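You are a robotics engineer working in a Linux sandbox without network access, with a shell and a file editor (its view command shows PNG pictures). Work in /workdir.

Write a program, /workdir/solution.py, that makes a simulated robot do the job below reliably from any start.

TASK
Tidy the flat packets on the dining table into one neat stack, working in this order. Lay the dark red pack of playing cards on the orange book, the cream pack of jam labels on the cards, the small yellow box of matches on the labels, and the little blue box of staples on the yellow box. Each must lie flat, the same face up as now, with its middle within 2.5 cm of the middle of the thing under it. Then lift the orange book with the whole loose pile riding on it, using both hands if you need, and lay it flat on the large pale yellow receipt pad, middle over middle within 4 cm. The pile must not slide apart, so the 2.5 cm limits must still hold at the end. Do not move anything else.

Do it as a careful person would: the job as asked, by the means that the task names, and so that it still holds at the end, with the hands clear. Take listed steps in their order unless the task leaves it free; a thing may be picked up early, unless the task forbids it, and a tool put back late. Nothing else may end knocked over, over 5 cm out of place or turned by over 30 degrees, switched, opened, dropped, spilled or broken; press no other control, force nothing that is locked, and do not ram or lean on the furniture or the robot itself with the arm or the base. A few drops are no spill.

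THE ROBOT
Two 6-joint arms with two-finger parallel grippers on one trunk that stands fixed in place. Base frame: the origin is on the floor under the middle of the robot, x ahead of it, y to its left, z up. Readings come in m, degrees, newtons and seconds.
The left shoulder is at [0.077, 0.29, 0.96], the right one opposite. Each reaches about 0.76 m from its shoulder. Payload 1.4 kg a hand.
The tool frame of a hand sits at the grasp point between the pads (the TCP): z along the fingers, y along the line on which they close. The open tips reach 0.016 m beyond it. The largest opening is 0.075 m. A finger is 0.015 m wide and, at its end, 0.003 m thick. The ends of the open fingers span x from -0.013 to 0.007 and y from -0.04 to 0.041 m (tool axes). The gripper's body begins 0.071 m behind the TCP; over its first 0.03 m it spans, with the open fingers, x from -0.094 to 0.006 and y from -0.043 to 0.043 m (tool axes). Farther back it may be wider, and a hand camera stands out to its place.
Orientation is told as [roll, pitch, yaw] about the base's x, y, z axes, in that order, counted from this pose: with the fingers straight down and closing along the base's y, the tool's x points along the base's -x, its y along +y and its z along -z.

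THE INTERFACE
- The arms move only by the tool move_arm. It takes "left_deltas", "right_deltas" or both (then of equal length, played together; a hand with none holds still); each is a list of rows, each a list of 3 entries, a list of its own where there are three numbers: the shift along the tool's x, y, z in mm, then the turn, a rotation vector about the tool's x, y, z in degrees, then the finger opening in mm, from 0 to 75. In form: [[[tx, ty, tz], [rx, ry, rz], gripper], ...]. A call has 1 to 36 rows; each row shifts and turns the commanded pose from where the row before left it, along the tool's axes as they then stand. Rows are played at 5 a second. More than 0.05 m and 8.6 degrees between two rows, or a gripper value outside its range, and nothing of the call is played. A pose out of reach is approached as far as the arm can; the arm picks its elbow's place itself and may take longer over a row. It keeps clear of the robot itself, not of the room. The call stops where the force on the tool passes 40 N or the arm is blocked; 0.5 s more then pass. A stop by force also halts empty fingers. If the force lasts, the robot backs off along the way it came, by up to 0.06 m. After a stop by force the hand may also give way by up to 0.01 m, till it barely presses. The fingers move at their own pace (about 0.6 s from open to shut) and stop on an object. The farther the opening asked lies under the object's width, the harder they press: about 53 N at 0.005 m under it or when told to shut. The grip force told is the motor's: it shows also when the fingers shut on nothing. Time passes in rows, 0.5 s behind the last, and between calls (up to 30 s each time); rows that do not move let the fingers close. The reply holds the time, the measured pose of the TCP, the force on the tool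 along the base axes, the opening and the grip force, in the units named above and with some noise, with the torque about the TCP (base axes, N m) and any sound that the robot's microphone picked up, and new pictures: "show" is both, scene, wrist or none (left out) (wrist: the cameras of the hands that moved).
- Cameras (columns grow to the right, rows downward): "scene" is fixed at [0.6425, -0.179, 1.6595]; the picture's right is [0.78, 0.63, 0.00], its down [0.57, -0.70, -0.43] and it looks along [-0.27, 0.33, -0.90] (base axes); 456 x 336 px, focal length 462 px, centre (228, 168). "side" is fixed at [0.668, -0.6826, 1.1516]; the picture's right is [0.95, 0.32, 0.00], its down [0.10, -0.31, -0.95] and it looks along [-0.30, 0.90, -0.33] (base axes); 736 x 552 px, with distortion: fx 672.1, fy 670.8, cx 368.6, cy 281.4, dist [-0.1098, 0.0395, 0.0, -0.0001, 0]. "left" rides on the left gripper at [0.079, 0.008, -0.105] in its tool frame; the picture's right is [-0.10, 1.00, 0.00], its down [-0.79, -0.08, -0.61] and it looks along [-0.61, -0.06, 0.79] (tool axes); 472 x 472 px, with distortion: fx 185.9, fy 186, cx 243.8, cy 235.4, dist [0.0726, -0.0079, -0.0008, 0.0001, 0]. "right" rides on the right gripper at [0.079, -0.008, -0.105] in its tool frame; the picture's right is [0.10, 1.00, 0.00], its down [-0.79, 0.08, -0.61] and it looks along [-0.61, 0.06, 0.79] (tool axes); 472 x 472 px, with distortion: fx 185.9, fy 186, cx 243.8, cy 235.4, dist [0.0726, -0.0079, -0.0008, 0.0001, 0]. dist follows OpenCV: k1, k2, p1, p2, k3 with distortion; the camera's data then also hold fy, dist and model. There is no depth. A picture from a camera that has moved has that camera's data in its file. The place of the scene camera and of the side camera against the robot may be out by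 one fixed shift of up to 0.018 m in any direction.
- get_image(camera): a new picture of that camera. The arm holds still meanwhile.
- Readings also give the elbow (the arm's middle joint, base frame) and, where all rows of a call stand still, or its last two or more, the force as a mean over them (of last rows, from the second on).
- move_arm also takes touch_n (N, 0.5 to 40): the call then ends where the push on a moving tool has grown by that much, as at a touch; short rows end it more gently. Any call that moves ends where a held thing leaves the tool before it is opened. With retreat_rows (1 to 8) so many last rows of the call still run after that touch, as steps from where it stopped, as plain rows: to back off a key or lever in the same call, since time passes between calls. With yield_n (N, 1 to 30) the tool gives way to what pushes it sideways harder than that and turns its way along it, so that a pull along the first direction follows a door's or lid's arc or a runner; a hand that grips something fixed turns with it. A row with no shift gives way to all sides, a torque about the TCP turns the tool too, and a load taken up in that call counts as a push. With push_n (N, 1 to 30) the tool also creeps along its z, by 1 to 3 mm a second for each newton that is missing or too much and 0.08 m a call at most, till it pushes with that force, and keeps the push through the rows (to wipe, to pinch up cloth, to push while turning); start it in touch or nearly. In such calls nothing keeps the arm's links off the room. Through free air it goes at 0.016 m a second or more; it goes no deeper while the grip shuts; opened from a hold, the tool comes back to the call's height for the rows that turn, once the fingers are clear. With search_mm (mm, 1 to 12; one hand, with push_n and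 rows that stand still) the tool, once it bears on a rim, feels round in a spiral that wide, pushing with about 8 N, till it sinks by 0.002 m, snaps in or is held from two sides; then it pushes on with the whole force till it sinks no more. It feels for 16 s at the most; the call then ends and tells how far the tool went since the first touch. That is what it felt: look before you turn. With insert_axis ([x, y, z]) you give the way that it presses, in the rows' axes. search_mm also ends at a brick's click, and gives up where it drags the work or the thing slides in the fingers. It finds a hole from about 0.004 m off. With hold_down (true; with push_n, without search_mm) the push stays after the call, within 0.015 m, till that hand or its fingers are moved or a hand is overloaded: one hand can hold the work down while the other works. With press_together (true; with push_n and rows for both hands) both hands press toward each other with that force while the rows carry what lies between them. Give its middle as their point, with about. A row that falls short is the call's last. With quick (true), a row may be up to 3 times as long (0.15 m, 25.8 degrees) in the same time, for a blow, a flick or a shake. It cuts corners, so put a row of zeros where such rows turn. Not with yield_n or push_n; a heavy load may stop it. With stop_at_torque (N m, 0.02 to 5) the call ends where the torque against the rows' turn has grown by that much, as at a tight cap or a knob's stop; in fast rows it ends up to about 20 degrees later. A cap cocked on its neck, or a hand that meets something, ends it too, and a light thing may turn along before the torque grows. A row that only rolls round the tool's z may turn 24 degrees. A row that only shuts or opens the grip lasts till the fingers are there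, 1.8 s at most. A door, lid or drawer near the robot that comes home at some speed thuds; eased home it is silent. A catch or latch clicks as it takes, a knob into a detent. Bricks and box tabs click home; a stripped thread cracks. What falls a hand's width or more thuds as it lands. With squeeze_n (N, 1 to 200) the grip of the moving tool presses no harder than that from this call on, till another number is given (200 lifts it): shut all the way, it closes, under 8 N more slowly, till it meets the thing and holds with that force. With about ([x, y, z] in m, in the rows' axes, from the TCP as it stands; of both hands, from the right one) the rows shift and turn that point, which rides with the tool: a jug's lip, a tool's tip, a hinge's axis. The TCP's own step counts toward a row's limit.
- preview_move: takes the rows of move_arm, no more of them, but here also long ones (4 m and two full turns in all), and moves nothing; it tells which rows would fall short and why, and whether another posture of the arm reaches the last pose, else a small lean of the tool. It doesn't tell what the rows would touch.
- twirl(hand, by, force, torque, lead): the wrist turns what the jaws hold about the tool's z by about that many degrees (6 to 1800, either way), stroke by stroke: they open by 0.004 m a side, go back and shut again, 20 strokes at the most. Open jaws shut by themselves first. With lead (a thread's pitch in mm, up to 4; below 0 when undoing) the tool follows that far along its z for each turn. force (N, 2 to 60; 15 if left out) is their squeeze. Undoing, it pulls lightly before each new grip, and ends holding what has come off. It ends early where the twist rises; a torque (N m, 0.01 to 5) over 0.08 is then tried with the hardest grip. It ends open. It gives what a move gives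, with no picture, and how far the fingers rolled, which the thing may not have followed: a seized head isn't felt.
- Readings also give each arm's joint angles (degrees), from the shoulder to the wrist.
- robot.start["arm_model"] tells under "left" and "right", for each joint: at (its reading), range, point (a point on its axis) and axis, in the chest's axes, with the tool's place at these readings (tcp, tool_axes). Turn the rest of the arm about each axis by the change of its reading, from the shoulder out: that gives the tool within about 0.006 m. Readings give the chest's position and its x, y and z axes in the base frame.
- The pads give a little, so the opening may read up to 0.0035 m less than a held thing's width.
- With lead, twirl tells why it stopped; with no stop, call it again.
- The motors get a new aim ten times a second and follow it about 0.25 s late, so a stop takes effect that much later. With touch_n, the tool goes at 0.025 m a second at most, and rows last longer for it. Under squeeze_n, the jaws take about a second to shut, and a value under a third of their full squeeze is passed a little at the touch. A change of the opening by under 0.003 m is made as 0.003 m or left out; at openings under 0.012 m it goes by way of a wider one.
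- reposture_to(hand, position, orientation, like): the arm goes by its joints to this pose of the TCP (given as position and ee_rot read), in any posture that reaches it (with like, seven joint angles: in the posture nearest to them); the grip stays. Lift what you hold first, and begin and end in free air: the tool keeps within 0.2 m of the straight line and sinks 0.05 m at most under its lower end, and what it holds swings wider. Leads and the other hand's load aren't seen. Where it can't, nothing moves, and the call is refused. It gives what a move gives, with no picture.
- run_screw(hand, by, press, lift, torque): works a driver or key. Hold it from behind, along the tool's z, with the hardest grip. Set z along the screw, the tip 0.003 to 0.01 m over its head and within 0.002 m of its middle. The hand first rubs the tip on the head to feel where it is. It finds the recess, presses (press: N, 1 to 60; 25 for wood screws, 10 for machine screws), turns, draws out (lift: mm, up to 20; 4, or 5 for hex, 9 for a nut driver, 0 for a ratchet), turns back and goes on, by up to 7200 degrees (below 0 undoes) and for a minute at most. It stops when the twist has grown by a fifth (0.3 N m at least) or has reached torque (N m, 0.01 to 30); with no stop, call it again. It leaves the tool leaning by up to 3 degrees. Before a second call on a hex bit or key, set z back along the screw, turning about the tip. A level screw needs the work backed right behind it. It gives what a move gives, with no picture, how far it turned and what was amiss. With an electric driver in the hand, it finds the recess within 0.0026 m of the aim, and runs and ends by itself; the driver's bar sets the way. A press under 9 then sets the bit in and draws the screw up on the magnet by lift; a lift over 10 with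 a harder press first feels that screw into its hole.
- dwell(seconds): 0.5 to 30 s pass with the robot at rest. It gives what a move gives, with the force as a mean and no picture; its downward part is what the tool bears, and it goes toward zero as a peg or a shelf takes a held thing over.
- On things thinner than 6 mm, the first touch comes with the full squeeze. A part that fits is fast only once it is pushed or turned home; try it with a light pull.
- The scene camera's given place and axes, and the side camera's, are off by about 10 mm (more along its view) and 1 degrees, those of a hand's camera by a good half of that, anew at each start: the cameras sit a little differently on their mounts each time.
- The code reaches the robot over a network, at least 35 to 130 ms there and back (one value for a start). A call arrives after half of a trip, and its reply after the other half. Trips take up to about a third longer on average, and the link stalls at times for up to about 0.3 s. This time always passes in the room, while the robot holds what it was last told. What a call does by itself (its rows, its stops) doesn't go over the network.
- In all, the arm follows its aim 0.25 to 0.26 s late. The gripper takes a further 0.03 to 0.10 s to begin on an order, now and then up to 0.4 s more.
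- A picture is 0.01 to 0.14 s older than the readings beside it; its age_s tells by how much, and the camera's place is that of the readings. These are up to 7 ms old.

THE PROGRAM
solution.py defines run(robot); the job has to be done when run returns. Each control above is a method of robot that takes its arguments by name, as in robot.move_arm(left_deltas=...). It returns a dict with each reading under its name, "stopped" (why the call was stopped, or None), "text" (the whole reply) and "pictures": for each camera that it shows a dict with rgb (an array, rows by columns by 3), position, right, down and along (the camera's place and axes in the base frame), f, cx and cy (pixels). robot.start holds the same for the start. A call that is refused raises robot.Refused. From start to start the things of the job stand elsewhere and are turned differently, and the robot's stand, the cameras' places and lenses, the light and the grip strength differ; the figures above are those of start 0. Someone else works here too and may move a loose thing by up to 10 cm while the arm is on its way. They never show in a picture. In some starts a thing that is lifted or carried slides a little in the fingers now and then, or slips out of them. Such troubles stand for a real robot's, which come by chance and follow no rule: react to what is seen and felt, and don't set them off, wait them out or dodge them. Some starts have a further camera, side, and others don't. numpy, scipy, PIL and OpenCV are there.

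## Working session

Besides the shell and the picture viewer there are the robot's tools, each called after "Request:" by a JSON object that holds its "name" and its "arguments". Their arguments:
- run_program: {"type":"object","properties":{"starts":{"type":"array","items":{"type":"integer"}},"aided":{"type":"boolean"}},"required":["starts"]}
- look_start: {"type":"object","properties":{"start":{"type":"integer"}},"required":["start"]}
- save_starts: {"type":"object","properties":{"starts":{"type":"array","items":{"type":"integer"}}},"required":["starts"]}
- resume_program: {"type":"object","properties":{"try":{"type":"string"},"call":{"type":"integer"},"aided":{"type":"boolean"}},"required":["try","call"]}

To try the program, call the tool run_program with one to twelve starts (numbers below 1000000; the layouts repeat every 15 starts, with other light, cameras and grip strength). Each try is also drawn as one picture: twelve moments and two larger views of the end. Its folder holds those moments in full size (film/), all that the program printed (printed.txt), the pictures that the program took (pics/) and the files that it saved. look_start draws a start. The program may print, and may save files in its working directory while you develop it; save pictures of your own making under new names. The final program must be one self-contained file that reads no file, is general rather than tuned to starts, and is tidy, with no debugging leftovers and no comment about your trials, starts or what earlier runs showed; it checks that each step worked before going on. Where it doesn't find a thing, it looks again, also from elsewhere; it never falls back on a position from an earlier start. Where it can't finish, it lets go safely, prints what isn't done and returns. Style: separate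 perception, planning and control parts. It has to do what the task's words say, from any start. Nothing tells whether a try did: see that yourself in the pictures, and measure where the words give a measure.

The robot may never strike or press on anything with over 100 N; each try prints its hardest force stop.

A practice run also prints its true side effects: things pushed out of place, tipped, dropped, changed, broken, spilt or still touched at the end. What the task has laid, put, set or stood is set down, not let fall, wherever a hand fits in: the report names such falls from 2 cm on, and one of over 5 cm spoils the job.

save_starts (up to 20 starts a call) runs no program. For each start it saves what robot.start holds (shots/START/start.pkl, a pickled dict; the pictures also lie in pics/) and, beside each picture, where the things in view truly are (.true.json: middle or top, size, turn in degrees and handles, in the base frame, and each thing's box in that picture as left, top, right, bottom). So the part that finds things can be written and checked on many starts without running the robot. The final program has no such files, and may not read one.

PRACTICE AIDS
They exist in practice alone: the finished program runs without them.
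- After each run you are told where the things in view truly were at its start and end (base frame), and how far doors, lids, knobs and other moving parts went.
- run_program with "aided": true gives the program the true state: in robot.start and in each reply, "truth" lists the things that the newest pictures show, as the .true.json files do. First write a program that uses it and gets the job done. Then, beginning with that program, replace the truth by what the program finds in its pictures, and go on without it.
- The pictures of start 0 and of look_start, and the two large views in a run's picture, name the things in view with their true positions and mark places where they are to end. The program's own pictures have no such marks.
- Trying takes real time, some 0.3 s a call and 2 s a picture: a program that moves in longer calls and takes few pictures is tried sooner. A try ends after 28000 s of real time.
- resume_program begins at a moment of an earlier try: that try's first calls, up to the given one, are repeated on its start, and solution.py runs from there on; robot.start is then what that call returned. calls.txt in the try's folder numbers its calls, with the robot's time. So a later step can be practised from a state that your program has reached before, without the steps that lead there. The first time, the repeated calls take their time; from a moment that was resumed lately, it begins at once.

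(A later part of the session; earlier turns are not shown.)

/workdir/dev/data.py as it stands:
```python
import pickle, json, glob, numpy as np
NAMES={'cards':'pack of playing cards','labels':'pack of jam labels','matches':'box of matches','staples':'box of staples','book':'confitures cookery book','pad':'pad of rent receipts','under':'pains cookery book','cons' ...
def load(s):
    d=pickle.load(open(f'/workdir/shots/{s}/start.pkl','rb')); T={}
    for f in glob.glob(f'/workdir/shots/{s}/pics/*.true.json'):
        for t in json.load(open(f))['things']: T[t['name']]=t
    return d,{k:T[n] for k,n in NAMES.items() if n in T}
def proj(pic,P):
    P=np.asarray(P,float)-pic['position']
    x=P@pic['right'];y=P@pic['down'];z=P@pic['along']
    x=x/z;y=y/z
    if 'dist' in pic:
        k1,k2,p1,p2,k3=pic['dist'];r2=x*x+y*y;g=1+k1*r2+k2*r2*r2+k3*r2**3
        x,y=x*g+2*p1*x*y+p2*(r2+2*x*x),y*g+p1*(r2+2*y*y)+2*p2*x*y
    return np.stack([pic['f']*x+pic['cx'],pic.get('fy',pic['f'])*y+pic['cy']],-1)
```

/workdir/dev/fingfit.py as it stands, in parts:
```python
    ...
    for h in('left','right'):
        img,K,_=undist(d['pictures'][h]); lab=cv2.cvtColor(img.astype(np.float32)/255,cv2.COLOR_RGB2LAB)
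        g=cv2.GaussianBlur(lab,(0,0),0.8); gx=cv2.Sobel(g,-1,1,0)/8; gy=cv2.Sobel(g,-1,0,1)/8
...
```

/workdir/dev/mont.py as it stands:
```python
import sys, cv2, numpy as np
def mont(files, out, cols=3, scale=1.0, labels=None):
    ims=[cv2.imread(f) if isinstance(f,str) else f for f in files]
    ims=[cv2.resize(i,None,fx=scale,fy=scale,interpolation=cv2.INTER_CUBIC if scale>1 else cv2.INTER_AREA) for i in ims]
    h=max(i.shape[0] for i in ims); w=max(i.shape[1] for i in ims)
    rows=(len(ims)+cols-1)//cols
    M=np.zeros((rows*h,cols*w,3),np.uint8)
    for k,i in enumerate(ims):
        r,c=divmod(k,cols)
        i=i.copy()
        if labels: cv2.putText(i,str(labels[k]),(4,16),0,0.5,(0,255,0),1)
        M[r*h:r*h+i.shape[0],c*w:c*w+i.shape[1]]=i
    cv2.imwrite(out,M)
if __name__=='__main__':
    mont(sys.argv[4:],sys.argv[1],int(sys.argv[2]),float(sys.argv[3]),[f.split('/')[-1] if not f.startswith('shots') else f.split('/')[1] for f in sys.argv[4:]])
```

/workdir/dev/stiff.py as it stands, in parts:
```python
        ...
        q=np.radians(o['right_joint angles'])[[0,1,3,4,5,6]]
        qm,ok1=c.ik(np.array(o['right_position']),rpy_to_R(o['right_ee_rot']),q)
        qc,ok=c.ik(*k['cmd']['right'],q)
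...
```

View /workdir/dev/m.png

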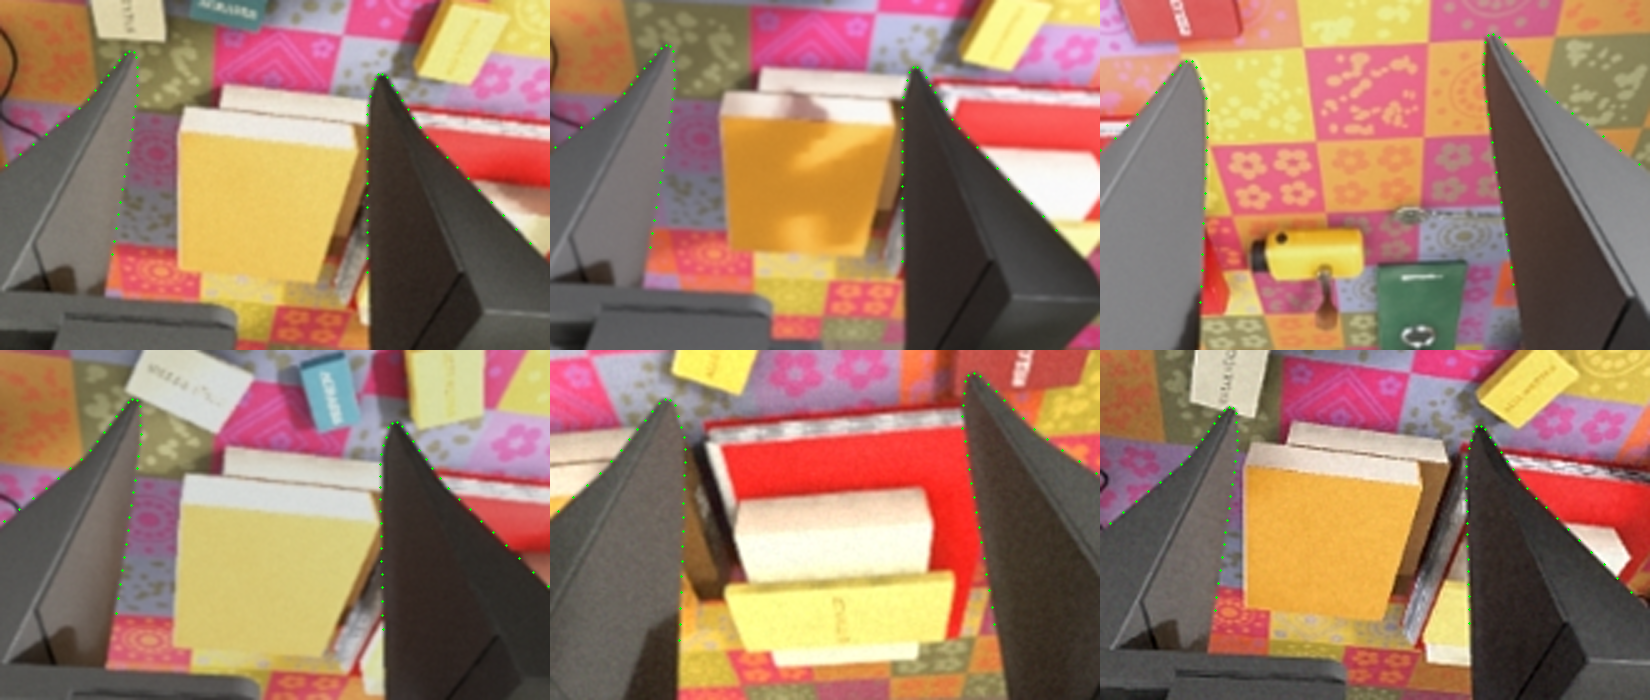

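```bash
mkdir -p /workdir/dev/src; cd /workdir; cat > dev/src/a_base.py <<'E'
"""Stack four packets on the orange book, then lay the book with its pile on the receipt pad.

The file has four parts: geometry and the known things, perception, planning and control.
Lengths are in metres and angles in radians unless a name says otherwise.
"""
import functools
import math
from dataclasses import dataclass

import cv2
import numpy as np
from scipy.spatial.transform import Rotation

# ======================================================================================
# Geometry and the known things
# ======================================================================================

UP = np.array([0.0, 0.0, 1.0])
FINGERS_DOWN = np.diag([-1.0, 1.0, -1.0])
TABLE_Z = 0.75
rad = math.radians


def turn(vector):
    """Rotation matrix (or matrices) of a rotation vector."""
    return Rotation.from_rotvec(vector).as_matrix()


def turn_vector(matrix):
    return Rotation.from_matrix(matrix).as_rotvec()


def yawed(angle):
    return turn(np.multiply.outer(angle, UP))


def bearing(angle):
    return np.array([math.cos(angle), math.sin(angle), 0.0])


def wrap(angle, period=2 * math.pi):
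    return (angle + period / 2) % period - period / 2


def flat_distance(a, b):
    return math.hypot(a[0] - b[0], a[1] - b[1])


@dataclass(frozen=True, eq=False)
class Pose:
    p: np.ndarray
    R: np.ndarray

    def __mul__(self, other):
        return Pose(self.p + self.R @ other.p, self.R @ other.R)

    def inverse(self):
        return Pose(-self.R.T @ self.p, self.R.T)

    def apply(self, points):
        return self.p + np.asarray(points) @ self.R.T

    def shifted(self, by):
        return Pose(self.p + by, self.R)

    def toward(self, other, part):
        swing = turn_vector(other.R @ self.R.T)
        return Pose(self.p + part * (other.p - self.p), turn(part * swing) @ self.R)

    def angle_to(self, other):
        return float(np.linalg.norm(turn_vector(other.R @ self.R.T)))

    @property
    def yaw(self):
        return math.atan2(self.R[1, 0], self.R[0, 0])

    @property
    def tilt(self):
        return math.acos(min(1.0, self.R[2, 2]))


def lying(centre, yaw):
    return Pose(np.array(centre, float), yawed(yaw))


@dataclass(frozen=True)
class Thing:
    """A box of known size (length, width, thickness) and colour in neutral light."""
    name: str
    size: tuple
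    colour: tuple
    plain_sides: bool = True

    @property
    def half(self):
        return np.array(self.size) / 2


CARDS = Thing("pack of playing cards", (0.090, 0.060, 0.016), (160, 62, 68))
LABELS = Thing("pack of jam labels", (0.080, 0.060, 0.008), (218, 208, 186))
MATCHES = Thing("box of matches", (0.070, 0.050, 0.020), (222, 188, 68))
STAPLES = Thing("box of staples", (0.060, 0.035, 0.015), (74, 130, 148))
BOOK = Thing("orange book", (0.200, 0.150, 0.036), (220, 150, 48), plain_sides=False)
PAD = Thing("receipt pad", (0.190, 0.100, 0.012), (214, 198, 108))
BINDER = Thing("red display book", (0.320, 0.233, 0.033), (225, 36, 36), plain_sides=False)
PACKETS = (CARDS, LABELS, MATCHES, STAPLES)


E
cat > dev/src/b_perception.py <<'E'
# ======================================================================================
# Perception
# ======================================================================================

CORNER_SIGNS = np.array([[x, y, z] for x in (-1, 1) for y in (-1, 1) for z in (-1, 1)], float)

# Outline of one finger as its hand camera sees it: tool axes, y counted from the pad's face.
FINGER_OUTLINE = np.array([[-0.0370, 0.0, -0.0300], [-0.0072, 0.0, 0.0133], [0.0058, 0.0, 0.0145],
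                           [0.0067, 0.0025, 0.0139], [0.0087, 0.0061, -0.0154], [0.0087, 0.0206, -0.0500]])
FINGER_ROOT = np.array([[0.009, 0.028, -0.070], [0.009, 0.0, -0.070], [-0.094, 0.0, -0.070]])
HAND_BODY = CORNER_SIGNS * [0.050, 0.055, 0.045] + [-0.044, 0.0, -0.115]


def to_lab(rgb):
    return cv2.cvtColor(np.asarray(rgb, np.float32) / 255, cv2.COLOR_RGB2LAB)


def tint(lab):
    """Colour with most of the shading taken out."""
    return np.concatenate([lab[..., :1] * 0.15, lab[..., 1:] * 100 / (lab[..., :1] + 30)], -1)


@functools.lru_cache(maxsize=32)
def likeness_table(colour):
    """For 64 levels a channel: how much a colour looks like `colour` in shade or in strong light."""
    levels = np.arange(64) * 4 + 1.5
    cube = tint(to_lab(np.stack(np.meshgrid(levels, levels, levels, indexing="ij"), -1).reshape(-1, 1, 3)))[:, 0]
    best = np.zeros(len(cube), np.float32)
    for gain in np.geomspace(0.35, 1.8, 24):
        shade = tint(to_lab(np.minimum(np.multiply(colour, gain), 255).reshape(1, 1, 3)))[0, 0]
        gap = np.square(cube - shade).sum(1) / 11.0 ** 2 + (math.log(gain) / 0.9) ** 4
        best = np.maximum(best, 1 / (1 + gap ** 1.5))
    return best.reshape(64, 64, 64)


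class View:
    """One picture, freed of its distortion, with the pose of its camera (x right, y down, z along)."""

    def __init__(self, picture):
        rgb = np.ascontiguousarray(picture["rgb"], np.uint8)
        self.shape = rgb.shape[:2]
        self.f, self.centre = float(picture["f"]), np.array([picture["cx"], picture["cy"]], float)
        self.usable = np.ones(self.shape, np.uint8)
        if picture.get("dist") is not None:
            lens, pinhole = (np.array([[self.f, 0, picture["cx"]], [0, fy, picture["cy"]], [0, 0, 1]])
                             for fy in (picture.get("fy", self.f), self.f))
            maps = cv2.initUndistortRectifyMap(lens, np.array(picture["dist"], float), None, pinhole,
                                               self.shape[::-1], cv2.CV_32FC1)
            rgb = cv2.remap(rgb, *maps, cv2.INTER_CUBIC, borderMode=cv2.BORDER_REPLICATE)
            self.usable = cv2.remap(self.usable, *maps, cv2.INTER_NEAREST)
        self.usable = cv2.erode(self.usable, np.ones((7, 7)), borderValue=0)
        self.rgb, self.lab = rgb, to_lab(rgb)
        axes = Rotation.from_matrix(np.column_stack([picture[k] for k in ("right", "down", "along")]))
        self.camera = Pose(np.array(picture["position"], float), axes.as_matrix())

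        smooth = cv2.GaussianBlur(self.lab, (0, 0), 0.8)
        self.gx, self.gy = (cv2.Sobel(smooth, -1, dx, 1 - dx) / 8 for dx in (1, 0))
        xx, yy, xy = (cv2.GaussianBlur((a * b).sum(2), (0, 0), 0.8)
                      for a, b in ((self.gx, self.gx), (self.gy, self.gy), (self.gx, self.gy)))
        energy = xx + yy
        floor = max(1.0, 2.5 * float(np.percentile(energy, 20)))
        self.edges = np.dstack([xx - yy, 2 * xy]) / (energy + floor)[..., None]
        self.roughness = np.linalg.norm(self.edges, axis=2)
        self.noise = floor

    def pixels(self, in_camera):
        return in_camera[..., :2] / np.maximum(in_camera[..., 2:], 1e-3) * self.f + self.centre

    def project(self, points):
        return self.pixels((points - self.camera.p) @ self.camera.R)

    def index(self, pixels):
        """Flat indices of pixels; those outside the picture land on its unusable border."""
        column = np.clip(pixels[..., 0] + 0.5, 0, self.shape[1] - 1).astype(np.intp)
        return np.clip(pixels[..., 1] + 0.5, 0, self.shape[0] - 1).astype(np.intp) * self.shape[1] + column

    def shadow_of(self, points, margin):
        """Mask of the convex body spanned by the points."""
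        local = (points - self.camera.p) @ self.camera.R
        local[:, 2] = np.maximum(local[:, 2], 0.01)
        mask = np.zeros(self.shape, np.uint8)
        cv2.fillConvexPoly(mask, cv2.convexHull(np.rint(self.pixels(local)).astype(np.int32)), 1)
        return cv2.dilate(mask, np.ones((2 * margin + 1,) * 2))

    def usable_without(self, bodies, margin=2):
        usable = self.usable.copy()
        for points in bodies:
            usable[self.shadow_of(points, margin) > 0] = 0
        return usable

    def likeness(self, colour):
        levels = cv2.medianBlur(self.rgb, 3) >> 2
        return likeness_table(tuple(colour))[levels[..., 0], levels[..., 1], levels[..., 2]]

    def spread_edges(self, blur):
        """Edge directions (as double angles), widened so that a coarse search still meets them."""
        return cv2.GaussianBlur(self.edges, (0, 0), blur) * max(1.0, math.hypot(blur, 1.6) / 2.0)

    def nearest_edges(self, pixels, normals, reach):
        """Offset along each normal to the strongest edge within reach, and how clear that edge is."""
        steps = np.arange(-reach, reach + 0.01, 0.25)
        x, y = np.moveaxis(pixels[:, None] + steps[:, None] * normals[:, None], -1, 0).astype(np.float32)
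        gx, gy = (cv2.remap(g, x, y, cv2.INTER_LINEAR) for g in (self.gx, self.gy))
        nx, ny = normals[:, 0, None, None], normals[:, 1, None, None]
        across, along = np.square(gx * nx + gy * ny).sum(2), np.square(gx * ny - gy * nx).sum(2)
        peak = (across[:, 1:-1] >= across[:, :-2]) & (across[:, 1:-1] > across[:, 2:])
        clear = peak * (across / (across + 3 * along + self.noise))[:, 1:-1]
        merit = clear * across[:, 1:-1] ** 0.2 * np.exp(-0.5 * (steps[1:-1] / reach * 1.5) ** 2)
        row, at = np.arange(len(pixels)), merit.argmax(1)
        left, middle, right = (across[row, at + k] for k in range(3))
        shift = np.clip(0.5 * (left - right) / np.minimum(left - 2 * middle + right, -1e-9), -0.5, 0.5)
        return steps[at + 1] + 0.25 * shift, clear[row, at]


def snap_to_edges(view, outline, sigma, usable, reaches=(3.0, 2.5, 2.0, 1.5, 1.5), start=None):
    """Robust fit of parameters with zero-mean priors `sigma`, so that an outline lies on the edges.

    outline(x) gives points and their directions in the camera's frame, and the points' weights.
    Returns the parameters and the share of the outline that found an edge.
    """
    x, support = np.zeros(len(sigma)) if start is None else start, 0.0
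    for reach in reaches:
        points, directions, weights = outline(x)
        pixels = view.pixels(points)
        normals = np.cross(points, directions)[:, :2]
        normals /= np.linalg.norm(normals, axis=1, keepdims=True) + 1e-12
        weights = weights * usable.ravel()[view.index(pixels)]
        offsets, clear = view.nearest_edges(pixels, normals, reach)
        slope = np.column_stack([((view.pixels(outline(x + 1e-5 * unit)[0]) - pixels) * normals).sum(1) / 1e-5
                                 for unit in np.eye(len(x))])
        step = np.zeros(len(x))
        for scale in (reach, reach / 2, reach / 3):
            miss = offsets - slope @ step
            trust = weights * clear ** 2 / (1 + (miss / scale) ** 2) ** 2
            step = np.linalg.solve(slope.T @ (slope * trust[:, None]) + np.diag(1 / sigma ** 2),
                                   slope.T @ (trust * offsets) - x / sigma ** 2)
        x = x + step
        support = float(weights @ (clear * (abs(offsets - slope @ step) < 1.0)) / (weights.sum() + 1e-9))
    return x, support


def squared_up(view, usable, doubt=rad(4)):
    """The camera's axes, corrected so that the room's straight edges run along the base's axes.

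    Returns the axes and their remaining uncertainty.
    """
    finder = cv2.createLineSegmentDetector(cv2.LSD_REFINE_STD, 0.8, 0.6)
    channels = np.clip(view.lab * [2.55, 2, 2] + [0, 88, 88], 0, 255).astype(np.uint8)
    found = [finder.detect(channel)[0] for channel in cv2.split(channels)]
    lines = np.vstack([np.zeros((0, 4))] + [f[:, 0] for f in found if f is not None])
    ends = lines.reshape(-1, 2, 2)
    length = np.linalg.norm(ends[:, 0] - ends[:, 1], axis=1)
    keep = length > 14
    for part in (0.1, 0.5, 0.9):
        keep &= usable.ravel()[view.index(ends[:, 0] * part + ends[:, 1] * (1 - part))] > 0
    if keep.sum() < 8:
        return view.camera.R, doubt
    length = length[keep]
    rays = np.dstack([(ends[keep] - view.centre) / view.f, np.ones((len(length), 2))]) @ view.camera.R.T
    rays /= np.linalg.norm(rays, axis=2, keepdims=True)
    planes, middles = np.cross(rays[:, 0], rays[:, 1]), rays.sum(1)
    planes /= np.linalg.norm(planes, axis=1, keepdims=True)
    middles /= np.linalg.norm(middles, axis=1, keepdims=True)

    steps = np.linspace(-2.25 * doubt, 2.25 * doubt, 13)
    trials = turn(np.stack(np.meshgrid(steps, steps, steps), -1).reshape(-1, 3))
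    misses = abs(np.einsum("tij,nj->tni", trials, planes)).min(2)
    fix = trials[(np.exp(-0.5 * (misses / rad(1.2)) ** 2) @ length).argmax()]
    row = np.arange(len(length))
    for k in range(15):
        fixed = planes @ fix.T
        lever = np.sqrt(np.maximum(1 - (middles @ fix.T) ** 2, 0.02))
        axis = abs(fixed / lever).argmin(1)
        miss = (fixed / lever)[row, axis]
        slope = np.cross(fixed, np.eye(3)[axis]) / lever[row, axis, None]
        sigma = rad(0.15) + 0.25 / length + rad(1.0) * 0.6 ** k
        trust = 1 / sigma ** 2 / (1 + (miss / sigma / 1.5) ** 2) ** 2
        normal = slope.T @ (slope * trust[:, None]) + np.eye(3) / doubt ** 2
        fix = turn(np.linalg.solve(normal, -slope.T @ (trust * miss) - turn_vector(fix) / doubt ** 2)) @ fix
    return fix @ view.camera.R, 1 / math.sqrt(np.linalg.eigvalsh(normal)[0])


def finger_points(outline, opening):
    return [(outline + [0, opening / 2, 0]) * [1, side, 1] for side in (1, -1)]


def gripper_bodies(tool, opening):
    """Convex pieces of the hand that its own camera sees."""
    tips = finger_points(FINGER_OUTLINE[:5], opening)
    roots = finger_points(np.vstack([FINGER_OUTLINE[[0, 4, 5]], FINGER_ROOT]), opening)
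    return [tool.apply(points) for points in tips + roots + [HAND_BODY]]


def calibrate_mount(view, mount, opening):
    """The pose of a hand camera in its tool frame, from where the fingers show; and the fit's support."""
    points, directions = [], []
    for finger in finger_points(FINGER_OUTLINE, opening):
        for a, b, count in zip(finger, finger[1:], (14, 4, 2, 7, 10)):
            points.append(a + np.outer((np.arange(count) + 0.5) / count, b - a))
            directions.append(np.tile(b - a, (count, 1)))
    points, directions = np.vstack(points), np.vstack(directions)

    def moved(x):
        return Pose(mount.p + x[:3], turn(x[3:]) @ mount.R)

    def outline(x):
        camera = moved(x)
        return (points - camera.p) @ camera.R, directions @ camera.R, np.ones(len(points))

    steps = np.arange(-0.0195, 0.02, 0.0015)
    shifts = np.stack(np.meshgrid(steps, steps, steps), -1).reshape(-1, 3)
    local = (points - mount.p - shifts[:, None]) @ mount.R
    wanted = double_angle(np.cross(*outline(np.zeros(6))[:2])[:, :2])
    met = view.spread_edges(1.0).reshape(-1, 2)[view.index(view.pixels(local))]
    start = np.r_[shifts[(met * wanted).sum((1, 2)).argmax()], 0, 0, 0]
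    x, support = snap_to_edges(view, outline, np.repeat([0.006, rad(0.4)], 3), view.usable, start=start)
    return moved(x), support


def double_angle(normals):
    a, b = normals[..., 0], normals[..., 1]
    return np.stack([a * a - b * b, 2 * a * b], -1) / (a * a + b * b + 1e-18)[..., None]


class BoxModel:
    """Sample points of a thing: along its edges, on its top beside the lettering, and around it."""

    def __init__(self, thing, count):
        self.thing, half = thing, thing.half
        spacing = 4 * (half[0] + half[1]) / count
        points, axes, faces = [], [], []
        for axis in range(3):
            u, v = (axis + 1) % 3, (axis + 2) % 3
            number = max(1, round(2 * half[axis] / spacing))
            for su, sv in ((1, 1), (1, -1), (-1, 1), (-1, -1)):
                signs = np.zeros(3)
                signs[[u, v]] = su, sv
                if thing.plain_sides or signs[2] > 0:
                    for part in (np.arange(number) + 0.5) / number * 2 - 1:
                        points.append((signs + 0.94 * part * np.eye(3)[axis]) * half)
                        axes.append(axis)
                        faces.append([su * np.eye(3)[u], sv * np.eye(3)[v]])
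        self.points, self.directions, self.faces = np.array(points), np.eye(3)[axes], np.array(faces)
        rim = np.array([[a, b] for a in np.linspace(-1, 1, 7) for b in np.linspace(-1, 1, 5)
                        if max(abs(a), abs(b)) == 1])
        inner = np.vstack([rim * (1 - 0.2 * half[1] / half[:2]), rim[::2] * [0.65, 0.55]])
        self.top = np.c_[inner, np.ones(len(inner))] * half

    def edges(self, centres, axes):
        """For poses in the camera's frame: edge points, their directions and their weights."""
        points = centres[:, None] + self.points @ axes.swapaxes(1, 2)
        directions = self.directions @ axes.swapaxes(1, 2)
        if not self.thing.plain_sides:
            return points, directions, np.ones(points.shape[:2]), np.ones(points.shape[:2], bool)
        eye = -np.einsum("hi,hij->hj", centres, axes)
        limits = abs(self.faces) @ self.thing.half
        first, second = (eye @ self.faces[:, k].T > limits[:, k] for k in (0, 1))
        border = first ^ second
        return points, directions, border + 0.35 * (first & second), border


box_model = functools.lru_cache(maxsize=None)(BoxModel)


@dataclass
class Sighting:
    pose: Pose
    score: float
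    support: float
    fill: float
    seen: float

    @property
    def quality(self):
        return self.support + self.score


class Finder:
    """Looks for one thing in one view, leaving out what the given bodies hide."""

    def __init__(self, view, thing, hidden=()):
        self.view, self.thing = view, thing
        self.usable = view.usable_without(hidden)
        self.likeness = view.likeness(thing.colour)
        self.random = np.random.default_rng(0)
        self.spread = functools.lru_cache(maxsize=None)(lambda blur: view.spread_edges(blur).reshape(-1, 2))

    def measure(self, centres, axes, blur):
        """Scores of many poses, with the colour match of their tops and the share in view."""
        view, model = self.view, box_model(self.thing, 36)
        usable, likeness = self.usable.ravel(), self.likeness.ravel()
        centres, axes = (centres - view.camera.p) @ view.camera.R, view.camera.R.T @ axes
        points, directions, weights, border = model.edges(centres, axes)
        pixels = view.pixels(points)
        at = view.index(pixels)
        planes = np.cross(points, directions)
        normals = planes[..., :2] / (np.linalg.norm(planes[..., :2], axis=2, keepdims=True) + 1e-12)
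        shown = weights * usable[at]
        seen = shown.sum(1) / (weights.sum(1) + 1e-9)
        edge = ((self.spread(blur)[at] * double_angle(normals)).sum(2) * shown).sum(1) / (shown.sum(1) + 3)

        outward = -np.sign(np.einsum("hni,hi->hn", planes, centres))[..., None] * normals
        around = view.index(pixels + outward * (2 + blur))
        counted = border * usable[around]
        ring = (likeness[around] * counted).sum(1) / (counted.sum(1) + 1e-9)

        top = view.index(view.pixels(centres[:, None] + model.top @ axes.swapaxes(1, 2)))
        counted = usable[top]
        fill = (likeness[top] * counted).sum(1) / (counted.sum(1) + 1.0)
        rough = (view.roughness.ravel()[top] * counted).sum(1) / (counted.sum(1) + 1e-9)
        score = (edge + 0.7 * fill - 0.3 * ring - 0.3 * rough) * np.minimum(1, 0.4 + seen)
        return score, fill, seen

    def metres_per_pixel(self, point):
        return max(0.05, float((point - self.view.camera.p) @ self.view.camera.R[:, 2])) / self.view.f

    def search(self, middle, extent, height_doubt, yaw=None, yaw_doubt=math.pi / 2, count=4):
        """Sightings of the thing lying flat within `extent` (x, y) of `middle`, the best first."""
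        step = max(self.thing.size[1] / 12, 1.5 * self.metres_per_pixel(middle))
        step = min(step, max(extent) / 2)
        blur = float(np.clip(round(0.6 * step / self.metres_per_pixel(middle)), 1, 5))
        offsets = [np.arange(-int(e / step), int(e / step) + 1) * step for e in extent]
        spots = middle + np.stack(np.meshgrid(*offsets, [0.0]), -1).reshape(-1, 3)
        probes = np.array([[a, b, 0] for a in (-0.6, 0, 0.6) for b in (-0.6, 0, 0.6)]) * self.thing.half[1]
        at = self.view.index(self.view.project(spots[:, None] + probes + self.thing.half * UP))
        shown = self.usable.ravel()[at]
        match = (self.likeness.ravel()[at] * shown).sum(1) / (shown.sum(1) + 0.5)
        spots = spots[np.argsort(-match)[:min(1200, int((match > 0.2).sum()))]]
        if not len(spots):
            return []
        turns = int(math.ceil(yaw_doubt / rad(7.5)))
        yaws = (yaw or 0.0) + np.arange(-turns, turns + (yaw_doubt < math.pi / 2)) * yaw_doubt / turns
        scores = np.array([self.measure(spots, np.tile(yawed(a), (len(spots), 1, 1)), blur)[0] for a in yaws])
        sightings = []
        for _ in range(count):
            k, i = np.unravel_index(scores.argmax(), scores.shape)
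            if scores[k, i] < 0.15:
                break
            near = np.linalg.norm(spots - spots[i], axis=1) < 0.3 * self.thing.size[1]
            scores[np.outer(abs(wrap(yaws - yaws[k], math.pi)) < rad(25), near)] = -1
            sightings.append(self.refine(lying(spots[i], yaws[k]), step, rad(5), height_doubt))
        return sorted(sightings, key=lambda s: -s.quality)

    def refine(self, pose, doubt, yaw_doubt, height_doubt, tilt_doubt=1e-4):
        """The best pose near a guess: a shrinking random search, then a fit to the edges."""
        ray = pose.p + self.thing.half * UP - self.view.camera.p
        lift = ray / ray[2] if abs(ray[2]) > 0.3 * np.linalg.norm(ray) else UP
        moves = np.array([[1, 0, 0], [0, 1, 0], lift])
        sigma = np.array([doubt, doubt, height_doubt, tilt_doubt, tilt_doubt, yaw_doubt])

        def posed(x):
            return pose.p + x[..., :3] @ moves, turn(x[..., 3:]) @ pose.R

        mean, spread = np.zeros(6), np.diag(sigma ** 2)
        coarse = np.clip(0.5 * max(doubt, 0.3 * height_doubt) / self.metres_per_pixel(pose.p), 1, 5)
        for blur in np.rint(np.geomspace(coarse, 0.7, 7)):
            trials = np.vstack([mean, self.random.multivariate_normal(mean, spread, 300, method="eigh")])
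            score = self.measure(*posed(trials), float(blur))[0] - 0.004 * np.square(trials / sigma).sum(1)
            elite = trials[np.argsort(-score)[:25]]
            mean, spread = elite[:10].mean(0), 1.3 * np.cov(elite.T) + np.diag((0.03 * sigma) ** 2)

        camera, model = self.view.camera, box_model(self.thing, 110)

        def outline(x):
            centre, axes = posed(x)
            parts = model.edges(((centre - camera.p) @ camera.R)[None], (camera.R.T @ axes)[None])
            return [part[0] for part in parts[:3]]

        x, support = snap_to_edges(self.view, outline, sigma * [3, 3, 1, 1, 1, 3], self.usable, start=mean)
        centre, axes = posed(x)
        score, fill, seen = (float(v[0]) for v in self.measure(centre[None], axes[None], 1.0))
        return Sighting(Pose(centre, axes), score, support, fill, seen)


E
cat > dev/lib.py <<'E'
import sys,glob; sys.path.insert(0,'/workdir/dev')
_src=''.join(open(f).read() for f in sorted(glob.glob('/workdir/dev/src/*.py')))
open('/workdir/dev/_all.py','w').write(_src)
from _all import *
from data import load, NAMES
from mont import mont
KINDS=dict(cards=CARDS,labels=LABELS,matches=MATCHES,staples=STAPLES,book=BOOK,pad=PAD,red=BINDER)
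def true_pose(k,t):
    off={'cards':90,'pad':90,'book':90,'red':90}.get(k,0)
    c=np.array(t['centre'],float)
    if k=='red': c[2]=0.7665
    yaw=t['yaw']+off if k!='book' else 0
    return lying(c,rad(yaw))
def read_pose(o,h):
    return Pose(np.array(o[h+'_position']),Rotation.from_euler('xyz',o[h+'_ee_rot'],degrees=True).as_matrix()@FINGERS_DOWN)
def draw(view,items,scale=2,usable=None):
    im=cv2.resize(view.rgb[...,::-1],None,fx=scale,fy=scale,interpolation=cv2.INTER_CUBIC)
    if usable is not None:
        m=cv2.resize(usable,None,fx=scale,fy=scale,interpolation=cv2.INTER_NEAREST); im[m==0]=im[m==0]//2+40
    for thing,pose,col in items:
        m=box_model(thing,110); c=view.camera
        P,_,w,_=m.edges(((pose.p-c.p)@c.R)[None],(c.R.T@pose.R)[None])
        for u,ww in zip(view.pixels(P[0]),w[0]):
            if ww>0 and abs(u).max()<5000: cv2.circle(im,tuple(np.rint((u+.5)*scale-.5).astype(int).tolist()),1,col,-1)
    return im
np.set_printoptions(precision=3,suppress=True,linewidth=200)
E
cat > dev/ev1.py <<'E'
from lib import *; import time,pickle
cam=sys.argv[1]; res=[]; bad=[]
for s in range(int(sys.argv[2]),int(sys.argv[3])):
    d,T=load(s); v=View(d['pictures'][cam]); hid=[]; t0=time.time()
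    if cam!='scene':
        tool=read_pose(d,cam); mount,sup=calibrate_mount(v,tool.inverse()*v.camera,0.075)
        v.camera=tool*mount; R,sd=squared_up(v,v.usable_without(gripper_bodies(tool,0.075),6))
        tool=Pose(tool.p,R@mount.R.T); v.camera=tool*mount; hid=gripper_bodies(tool,0.075)
    else:
        R,sd=squared_up(v,v.usable,rad(1.5)); v.camera=Pose(v.camera.p,R)
    for k,th in KINDS.items():
        if k not in T: continue
        tp=true_pose(k,T[k]); F=Finder(v,th,hid)
        seen=F.measure(tp.p[None],tp.R[None],1.0)[2][0]
        if th in PACKETS: S=F.search(np.array([0.42,0.03,tp.p[2]]),(0.14,0.42),0.008)
        else: S=F.search(np.array([0.6,0.03,tp.p[2]]),(0.12,0.3),0.012)
        ok=[flat_distance(x.pose.p,tp.p)<0.035 and abs(wrap(x.pose.yaw-tp.yaw,math.pi))<rad(10) for x in S]
        for x,o in zip(S,ok):
            top=v.rgb.reshape(-1,3)[v.index(v.project(x.pose.apply(box_model(th,36).top)))]
            res.append(dict(s=s,k=k,ok=o,first=x is S[0],err=x.pose.p-tp.p,dyaw=wrap(x.pose.yaw-tp.yaw,math.pi),score=x.score,support=x.support,fill=x.fill,seen=x.seen,tseen=seen,col=np.median(top,0)))
        if seen>0.75 and not(S and ok[0]):
            print(s,k,'MISS',round(seen,2),[(o,round(x.score,2),round(x.support,2),round(x.fill,2)) for x,o in zip(S,ok)])
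            im=draw(v,[(th,tp,(0,255,0))]+[(th,x.pose,(255,0,0)) for x in S[:1]],1); cv2.putText(im,f'{s} {k}',(5,15),0,.5,(0,255,0)); bad.append(im)
print('time',time.time()-t0)
for k in KINDS:
    g=[r for r in res if r['k']==k and r['ok'] and r['first']]; b=[r for r in res if r['k']==k and not r['ok'] and np.linalg.norm(r['err'])>0.04]
    if not g: continue
    E=np.array([r['err'] for r in g])*1000
    f=lambda rs,key:np.percentile([r[key] for r in rs],[0,10,50,90,100]).round(2) if rs else None
    print(k,len(g),'err',E.mean(0).round(1),E.std(0).round(1),'yaw',np.degrees(np.std([r['dyaw'] for r in g])).round(2),'col',np.median([r['col'] for r in g],0))
    print('   good',f(g,'score'),f(g,'support'),f(g,'fill')); print('   bad ',f(b,'score'),f(b,'support'),f(b,'fill'))
pickle.dump(res,open(f'/workdir/dev/res_{cam}.pkl','wb'))
if bad: mont(bad[:12],f'/workdir/dev/m_{cam}.png',4)
E
cd dev; export OMP_NUM_THREADS=1 OPENBLAS_NUM_THREADS=1; (python3 ev1.py scene 0 60 > o1.txt 2>&1 &  sleep 1; python3 ev1.py left 0 60 > o2.txt 2>&1; wait); cat o1.txt o2.txt
```

```text
1 red MISS 0.86 [(False, 0.68, 0.83, 0.23), (True, 0.83, 0.61, 0.54), (False, 0.6, 0.64, 0.32), (False, 0.51, 0.33, 0.29)]
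2 labels MISS 1.0 [(False, 0.79, 0.57, 0.83), (True, 0.67, 0.61, 0.81), (False, 0.66, 0.51, 0.82), (False, 0.64, 0.5, 0.79)]
4 cards MISS 1.0 [(False, 0.64, 0.58, 0.63), (False, 0.61, 0.58, 0.6), (False, 0.58, 0.55, 0.57), (False, 0.58, 0.5, 0.68)]
6 cards MISS 1.0 [(False, 0.63, 0.58, 0.59), (False, 0.59, 0.55, 0.52), (True, 0.53, 0.59, 0.34), (False, 0.48, 0.51, 0.55)]
10 cards MISS 1.0 [(False, 0.62, 0.53, 0.66), (False, 0.62, 0.53, 0.68), (False, 0.53, 0.52, 0.63), (False, 0.59, 0.39, 0.61)]
10 matches MISS 1.0 [(False, 0.86, 0.61, 0.88), (False, 0.72, 0.57, 0.85), (False, 0.81, 0.33, 0.86), (False, 0.67, 0.46, 0.71)]
11 staples MISS 1.0 [(False, 0.84, 0.82, 0.68), (False, 0.84, 0.82, 0.68), (False, 0.84, 0.82, 0.68), (False, 0.83, 0.82, 0.68)]
11 book MISS 1.0 [(False, 1.48, 0.72, 0.96), (False, 0.97, 0.66, 0.8), (True, 0.87, 0.66, 0.71), (False, 0.82, 0.57, 0.76)]
12 cards MISS 1.0 [(False, 0.55, 0.5, 0.67), (False, 0.54, 0.5, 0.69), (False, 0.58, 0.4, 0.62), (False, 0.52, 0.45, 0.66)]
13 matches MISS 1.0 [(False, 0.72, 0.55, 0.75), (False, 0.72, 0.51, 0.66), (False, 0.69, 0.45, 0.65), (False, 0.62, 0.52, 0.83)]
23 red MISS 0.86 [(False, 0.69, 0.8, 0.24), (True, 0.86, 0.61, 0.58), (True, 0.86, 0.61, 0.58), (False, 0.52, 0.54, 0.35)]
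27 cards MISS 1.0 [(False, 0.61, 0.58, 0.57), (False, 0.57, 0.56, 0.64), (False, 0.51, 0.51, 0.54), (False, 0.45, 0.52, 0.55)]
31 labels MISS 1.0 [(False, 1.02, 0.57, 0.87), (False, 0.86, 0.46, 0.86), (False, 0.86, 0.46, 0.86), (False, 0.72, 0.33, 0.89)]
36 red MISS 0.81 [(False, 0.7, 0.81, 0.25), (True, 0.75, 0.71, 0.43), (True, 0.75, 0.71, 0.43), (False, 0.64, 0.64, 0.41)]
37 red MISS 0.92 [(False, 0.71, 0.8, 0.37), (False, 0.67, 0.8, 0.24), (True, 0.83, 0.6, 0.52), (False, 0.41, 0.49, 0.3)]
38 staples MISS 1.0 [(False, 0.4, 0.57, 0.31), (False, 0.4, 0.57, 0.31), (True, 0.32, 0.44, 0.32), (False, 0.21, 0.38, 0.29)]
42 cards MISS 1.0 [(False, 0.64, 0.61, 0.76), (False, 0.56, 0.5, 0.64), (False, 0.57, 0.47, 0.62), (False, 0.54, 0.49, 0.69)]
46 labels MISS 1.0 [(False, 0.99, 0.52, 0.93), (False, 0.88, 0.48, 0.94), (False, 0.73, 0.5, 0.87), (False, 0.75, 0.44, 0.91)]
51 matches MISS 1.0 [(False, 0.73, 0.62, 0.79), (False, 0.61, 0.53, 0.79), (False, 0.53, 0.48, 0.77), (False, 0.67, 0.33, 0.79)]
52 red MISS 0.92 [(False, 0.7, 0.8, 0.27), (False, 0.7, 0.8, 0.27), (True, 0.81, 0.59, 0.53), (False, 0.46, 0.29, 0.3)]
53 labels MISS 1.0 [(False, 0.84, 0.57, 0.95), (False, 0.7, 0.59, 0.75), (False, 0.7, 0.47, 0.78), (False, 0.6, 0.35, 0.86)]
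58 labels MISS 1.0 [(False, 0.66, 0.51, 0.75), (False, 0.49, 0.51, 0.69), (False, 0.52, 0.48, 0.77), (False, 0.54, 0.44, 0.72)]
59 matches MISS 1.0 [(False, 0.79, 0.64, 0.75), (False, 0.7, 0.63, 0.74), (True, 0.66, 0.66, 0.59), (False, 0.73, 0.59, 0.77)]
59 red MISS 0.89 [(False, 0.71, 0.78, 0.26), (False, 0.71, 0.78, 0.26), (True, 0.85, 0.6, 0.58), (False, 0.44, 0.54, 0.32)]
time 3.2340807914733887
cards 54 err [-3.6  3.8 -2.5] [12.3  9.6  3.2] yaw 0.75 col [176.5  87.   84. ]
   good [0.56 0.66 0.83 0.97 1.1 ] [0.5  0.6  0.72 0.8  0.84] [0.29 0.39 0.62 0.75 0.79]
   bad  [0.24 0.45 0.54 0.65 0.8 ] [0.29 0.46 0.53 0.61 0.83] [0.18 0.4  0.58 0.7  0.8 ]
labels 55 err [-3.3 -2.2 -0.2] [12.  10.   5.3] yaw 0.46 col [230.5 225.  194.5]
   good [0.7  0.89 1.14 1.23 1.26] [0.65 0.74 0.91 0.95 0.96] [0.55 0.79 0.92 0.96 0.96]
   bad  [0.47 0.6  0.79 0.95 1.03] [0.21 0.39 0.49 0.63 0.75] [0.54 0.67 0.83 0.94 0.96]
matches 56 err [-3.3 -0.3 -0.1] [11.9  9.4  3.9] yaw 0.99 col [240.5  209.    83.25]
   good [0.74 0.89 1.01 1.16 1.27] [0.46 0.62 0.77 0.87 0.92] [0.58 0.75 0.91 0.95 0.96]
   bad  [0.48 0.61 0.71 0.88 1.23] [0.32 0.43 0.55 0.64 0.76] [0.43 0.67 0.82 0.91 0.95]
staples 58 err [-3.3 -1.2 -1. ] [10.9  9.7  2.1] yaw 1.38 col [ 97.5  142.75 154.25]
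   good [0.41 0.59 0.78 0.91 1.  ] [0.54 0.59 0.72 0.79 0.84] [0.2  0.48 0.68 0.83 0.92]
   bad  [0.31 0.31 0.31 0.31 0.31] [0.51 0.51 0.51 0.51 0.51] [0.13 0.13 0.13 0.13 0.13]
book 59 err [-1.2  3.7 12.6] [10.4  9.6 10.4] yaw 0.15 col [221. 151.  51.]
   good [0.92 1.24 1.4  1.45 1.51] [0.65 0.68 0.92 0.97 0.98] [0.23 0.79 0.94 0.96 0.97]
   bad  [0.45 0.67 0.78 0.91 0.99] [0.48 0.54 0.61 0.65 0.69] [0.19 0.53 0.68 0.81 0.87]
pad 60 err [-1.4  1.2  8.4] [11.2  9.2  9.5] yaw 0.1 col [225.75 208.   111.25]
   good [1.11 1.22 1.34 1.4  1.42] [0.73 0.85 0.95 0.97 0.97] [0.55 0.82 0.94 0.96 0.96]
   bad  [0.51 0.59 0.68 0.81 1.08] [0.23 0.44 0.6  0.74 0.85] [0.17 0.3  0.64 0.8  0.95]
red 36 err [-3.3  3.8  3.1] [10.   9.6 12. ] yaw 0.12 col [227.75  53.    46.25]
   good [0.79 0.83 0.89 0.97 1.  ] [0.53 0.61 0.8  0.89 0.92] [0.32 0.38 0.49 0.56 0.57]
   bad  [0.34 0.44 0.59 0.7  0.75] [0.22 0.3  0.63 0.82 0.89] [0.16 0.22 0.29 0.38 0.45]
1 red MISS 0.78 [(False, 0.81, 0.73, 0.59), (False, 0.71, 0.76, 0.52), (True, 0.83, 0.53, 0.55), (False, 0.4, 0.42, 0.13)]
2 matches MISS 1.0 [(False, 0.75, 0.58, 0.94), (False, 0.77, 0.52, 0.84), (False, 0.61, 0.53, 0.9), (False, 0.68, 0.45, 0.94)]
3 cards MISS 1.0 [(False, 0.92, 0.86, 0.63), (True, 0.97, 0.78, 0.75), (False, 0.56, 0.64, 0.6), (False, 0.59, 0.59, 0.65)]
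3 matches MISS 1.0 [(False, 0.84, 0.73, 0.89), (False, 0.85, 0.66, 0.88), (False, 0.86, 0.57, 0.88), (False, 0.83, 0.59, 0.89)]
4 matches MISS 1.0 [(False, 0.84, 0.7, 0.68), (False, 0.83, 0.58, 0.81), (False, 0.8, 0.56, 0.74), (False, 0.72, 0.48, 0.82)]
8 matches MISS 1.0 [(False, 0.89, 0.58, 0.86), (False, 0.89, 0.58, 0.85), (False, 0.75, 0.64, 0.85), (False, 0.7, 0.59, 0.81)]
9 red MISS 0.86 [(False, 1.05, 0.86, 0.67), (True, 0.77, 0.42, 0.36), (False, 0.47, 0.51, 0.26), (False, 0.59, 0.35, 0.41)]
11 matches MISS 1.0 [(False, 0.96, 0.61, 0.95), (False, 0.95, 0.61, 0.95), (False, 0.79, 0.69, 0.87), (False, 0.84, 0.5, 0.93)]
18 matches MISS 1.0 [(False, 0.92, 0.61, 0.8), (False, 0.92, 0.6, 0.8), (False, 0.81, 0.66, 0.79), (False, 0.82, 0.52, 0.8)]
21 red MISS 0.89 [(False, 0.85, 0.79, 0.56), (True, 0.8, 0.4, 0.35), (False, 0.49, 0.7, 0.2), (False, 0.63, 0.35, 0.48)]
26 matches MISS 1.0 [(False, 0.89, 0.57, 0.85), (False, 0.76, 0.62, 0.76), (False, 0.77, 0.55, 0.78), (False, 0.7, 0.61, 0.75)]
35 cards MISS 1.0 [(False, 0.72, 0.7, 0.65), (True, 0.76, 0.61, 0.67), (False, 0.53, 0.48, 0.57), (False, 0.48, 0.3, 0.55)]
36 cards MISS 1.0 [(False, 0.75, 0.63, 0.75), (False, 0.78, 0.6, 0.72), (True, 0.82, 0.51, 0.59), (False, 0.67, 0.57, 0.69)]
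36 red MISS 0.83 [(False, 0.88, 0.83, 0.55), (False, 0.8, 0.8, 0.55), (True, 0.67, 0.6, 0.47), (False, 0.59, 0.63, 0.23)]
41 red MISS 0.83 [(False, 0.89, 0.83, 0.57), (False, 0.84, 0.81, 0.56), (True, 0.67, 0.72, 0.3), (False, 0.38, 0.52, 0.08)]
48 red MISS 0.81 [(False, 0.68, 0.76, 0.35), (True, 0.74, 0.37, 0.29), (False, 0.41, 0.57, 0.17), (False, 0.44, 0.31, 0.09)]
49 matches MISS 1.0 [(False, 0.96, 0.64, 0.87), (True, 0.8, 0.74, 0.69), (False, 0.95, 0.43, 0.91), (False, 0.85, 0.41, 0.93)]
50 red MISS 0.81 [(False, 0.83, 0.79, 0.56), (False, 0.83, 0.78, 0.57), (True, 0.8, 0.63, 0.32), (False, 0.62, 0.78, 0.22)]
53 matches MISS 0.76 [(False, 0.87, 0.61, 0.87), (False, 0.91, 0.52, 0.94), (False, 0.88, 0.54, 0.81), (False, 0.81, 0.6, 0.83)]
54 matches MISS 1.0 [(False, 0.82, 0.53, 0.85), (False, 0.72, 0.53, 0.77), (False, 0.73, 0.47, 0.83), (False, 0.68, 0.5, 0.87)]
55 matches MISS 1.0 [(False, 0.82, 0.55, 0.87), (False, 0.82, 0.55, 0.87), (False, 0.82, 0.55, 0.87), (True, 0.58, 0.58, 0.54)]
56 matches MISS 1.0 [(False, 0.92, 0.68, 0.78), (True, 0.89, 0.58, 0.7), (False, 0.81, 0.57, 0.8), (False, 0.8, 0.51, 0.83)]
58 cards MISS 0.91 [(False, 0.71, 0.81, 0.55), (True, 0.75, 0.72, 0.47), (False, 0.72, 0.67, 0.61), (False, 0.71, 0.61, 0.69)]
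58 red MISS 0.83 [(False, 0.78, 0.8, 0.51), (False, 0.82, 0.74, 0.43), (True, 0.72, 0.54, 0.34), (False, 0.51, 0.63, 0.17)]
time 3.4028701782226562
cards 54 err [ 4.7  1.3 -5.6] [4.1 8.3 3.3] yaw 0.43 col [195.5  84.   80. ]
   good [0.76 0.81 0.96 1.08 1.17] [0.56 0.64 0.72 0.83 0.89] [0.33 0.55 0.69 0.78 0.82]
   bad  [0.38 0.49 0.62 0.73 0.92] [0.32 0.47 0.61 0.75 0.88] [0.23 0.41 0.58 0.69 0.85]
labels 43 err [  8.  -11.6 -10.2] [5.1 6.8 3.9] yaw 0.57 col [250.5 247.  222. ]
   good [0.9  1.07 1.18 1.25 1.3 ] [0.52 0.66 0.75 0.81 0.85] [0.67 0.85 0.94 0.96 0.97]
   bad  [0.43 0.58 0.71 0.82 0.97] [0.17 0.38 0.53 0.63 0.74] [0.46 0.63 0.81 0.91 0.94]
matches 46 err [ 2.3 -1.7 -1.9] [4.5 7.3 6.8] yaw 0.67 col [251.75 231.75 105.5 ]
   good [0.68 0.84 1.04 1.27 1.32] [0.6  0.72 0.8  0.86 0.91] [0.39 0.63 0.82 0.94 0.96]
   bad  [0.55 0.68 0.8  0.94 1.03] [0.36 0.44 0.55 0.67 0.77] [0.59 0.77 0.87 0.95 0.96]
staples 53 err [ 3.7 -4.2 -5. ] [3.  6.9 3. ] yaw 1.24 col [116.  165.5 176. ]
   good [0.37 0.59 0.84 1.   1.07] [0.44 0.62 0.72 0.81 0.84] [0.23 0.38 0.66 0.83 0.89]
   bad  [0.13 0.13 0.13 0.13 0.13] [0.39 0.39 0.39 0.39 0.39] [0.12 0.12 0.12 0.12 0.12]
book 33 err [-2.7  6.4  2.4] [3.5 9.4 3.4] yaw 0.53 col [129.  114.   79.5]
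   good [0.54 0.66 0.93 1.12 1.19] [0.5  0.71 0.91 0.95 0.96] [0.21 0.41 0.73 0.88 0.92]
   bad  [0.26 0.39 0.56 0.8  1.19] [0.19 0.39 0.63 0.8  0.91] [0.03 0.19 0.43 0.78 0.91]
pad 38 err [ 3.7  0.5 -0.1] [6.1 6.3 3.9] yaw 0.41 col [243.75 232.5  134.25]
   good [0.52 0.75 1.17 1.27 1.33] [0.67 0.75 0.87 0.92 0.93] [0.54 0.68 0.92 0.96 0.96]
   bad  [0.19 0.44 0.68 0.85 0.93] [0.19 0.36 0.58 0.79 0.88] [0.05 0.3  0.54 0.87 0.94]
red 7 err [-0.5 -5.7 -4.2] [10.6  9.6  8.9] yaw 0.69 col [242.   90.5  78. ]
   good [0.68 0.69 0.79 0.86 0.9 ] [0.63 0.66 0.81 0.84 0.84] [0.21 0.21 0.47 0.59 0.68]
   bad  [0.16 0.4  0.58 0.81 1.05] [0.1  0.32 0.64 0.81 0.94] [0.02 0.08 0.23 0.53 0.67]
```

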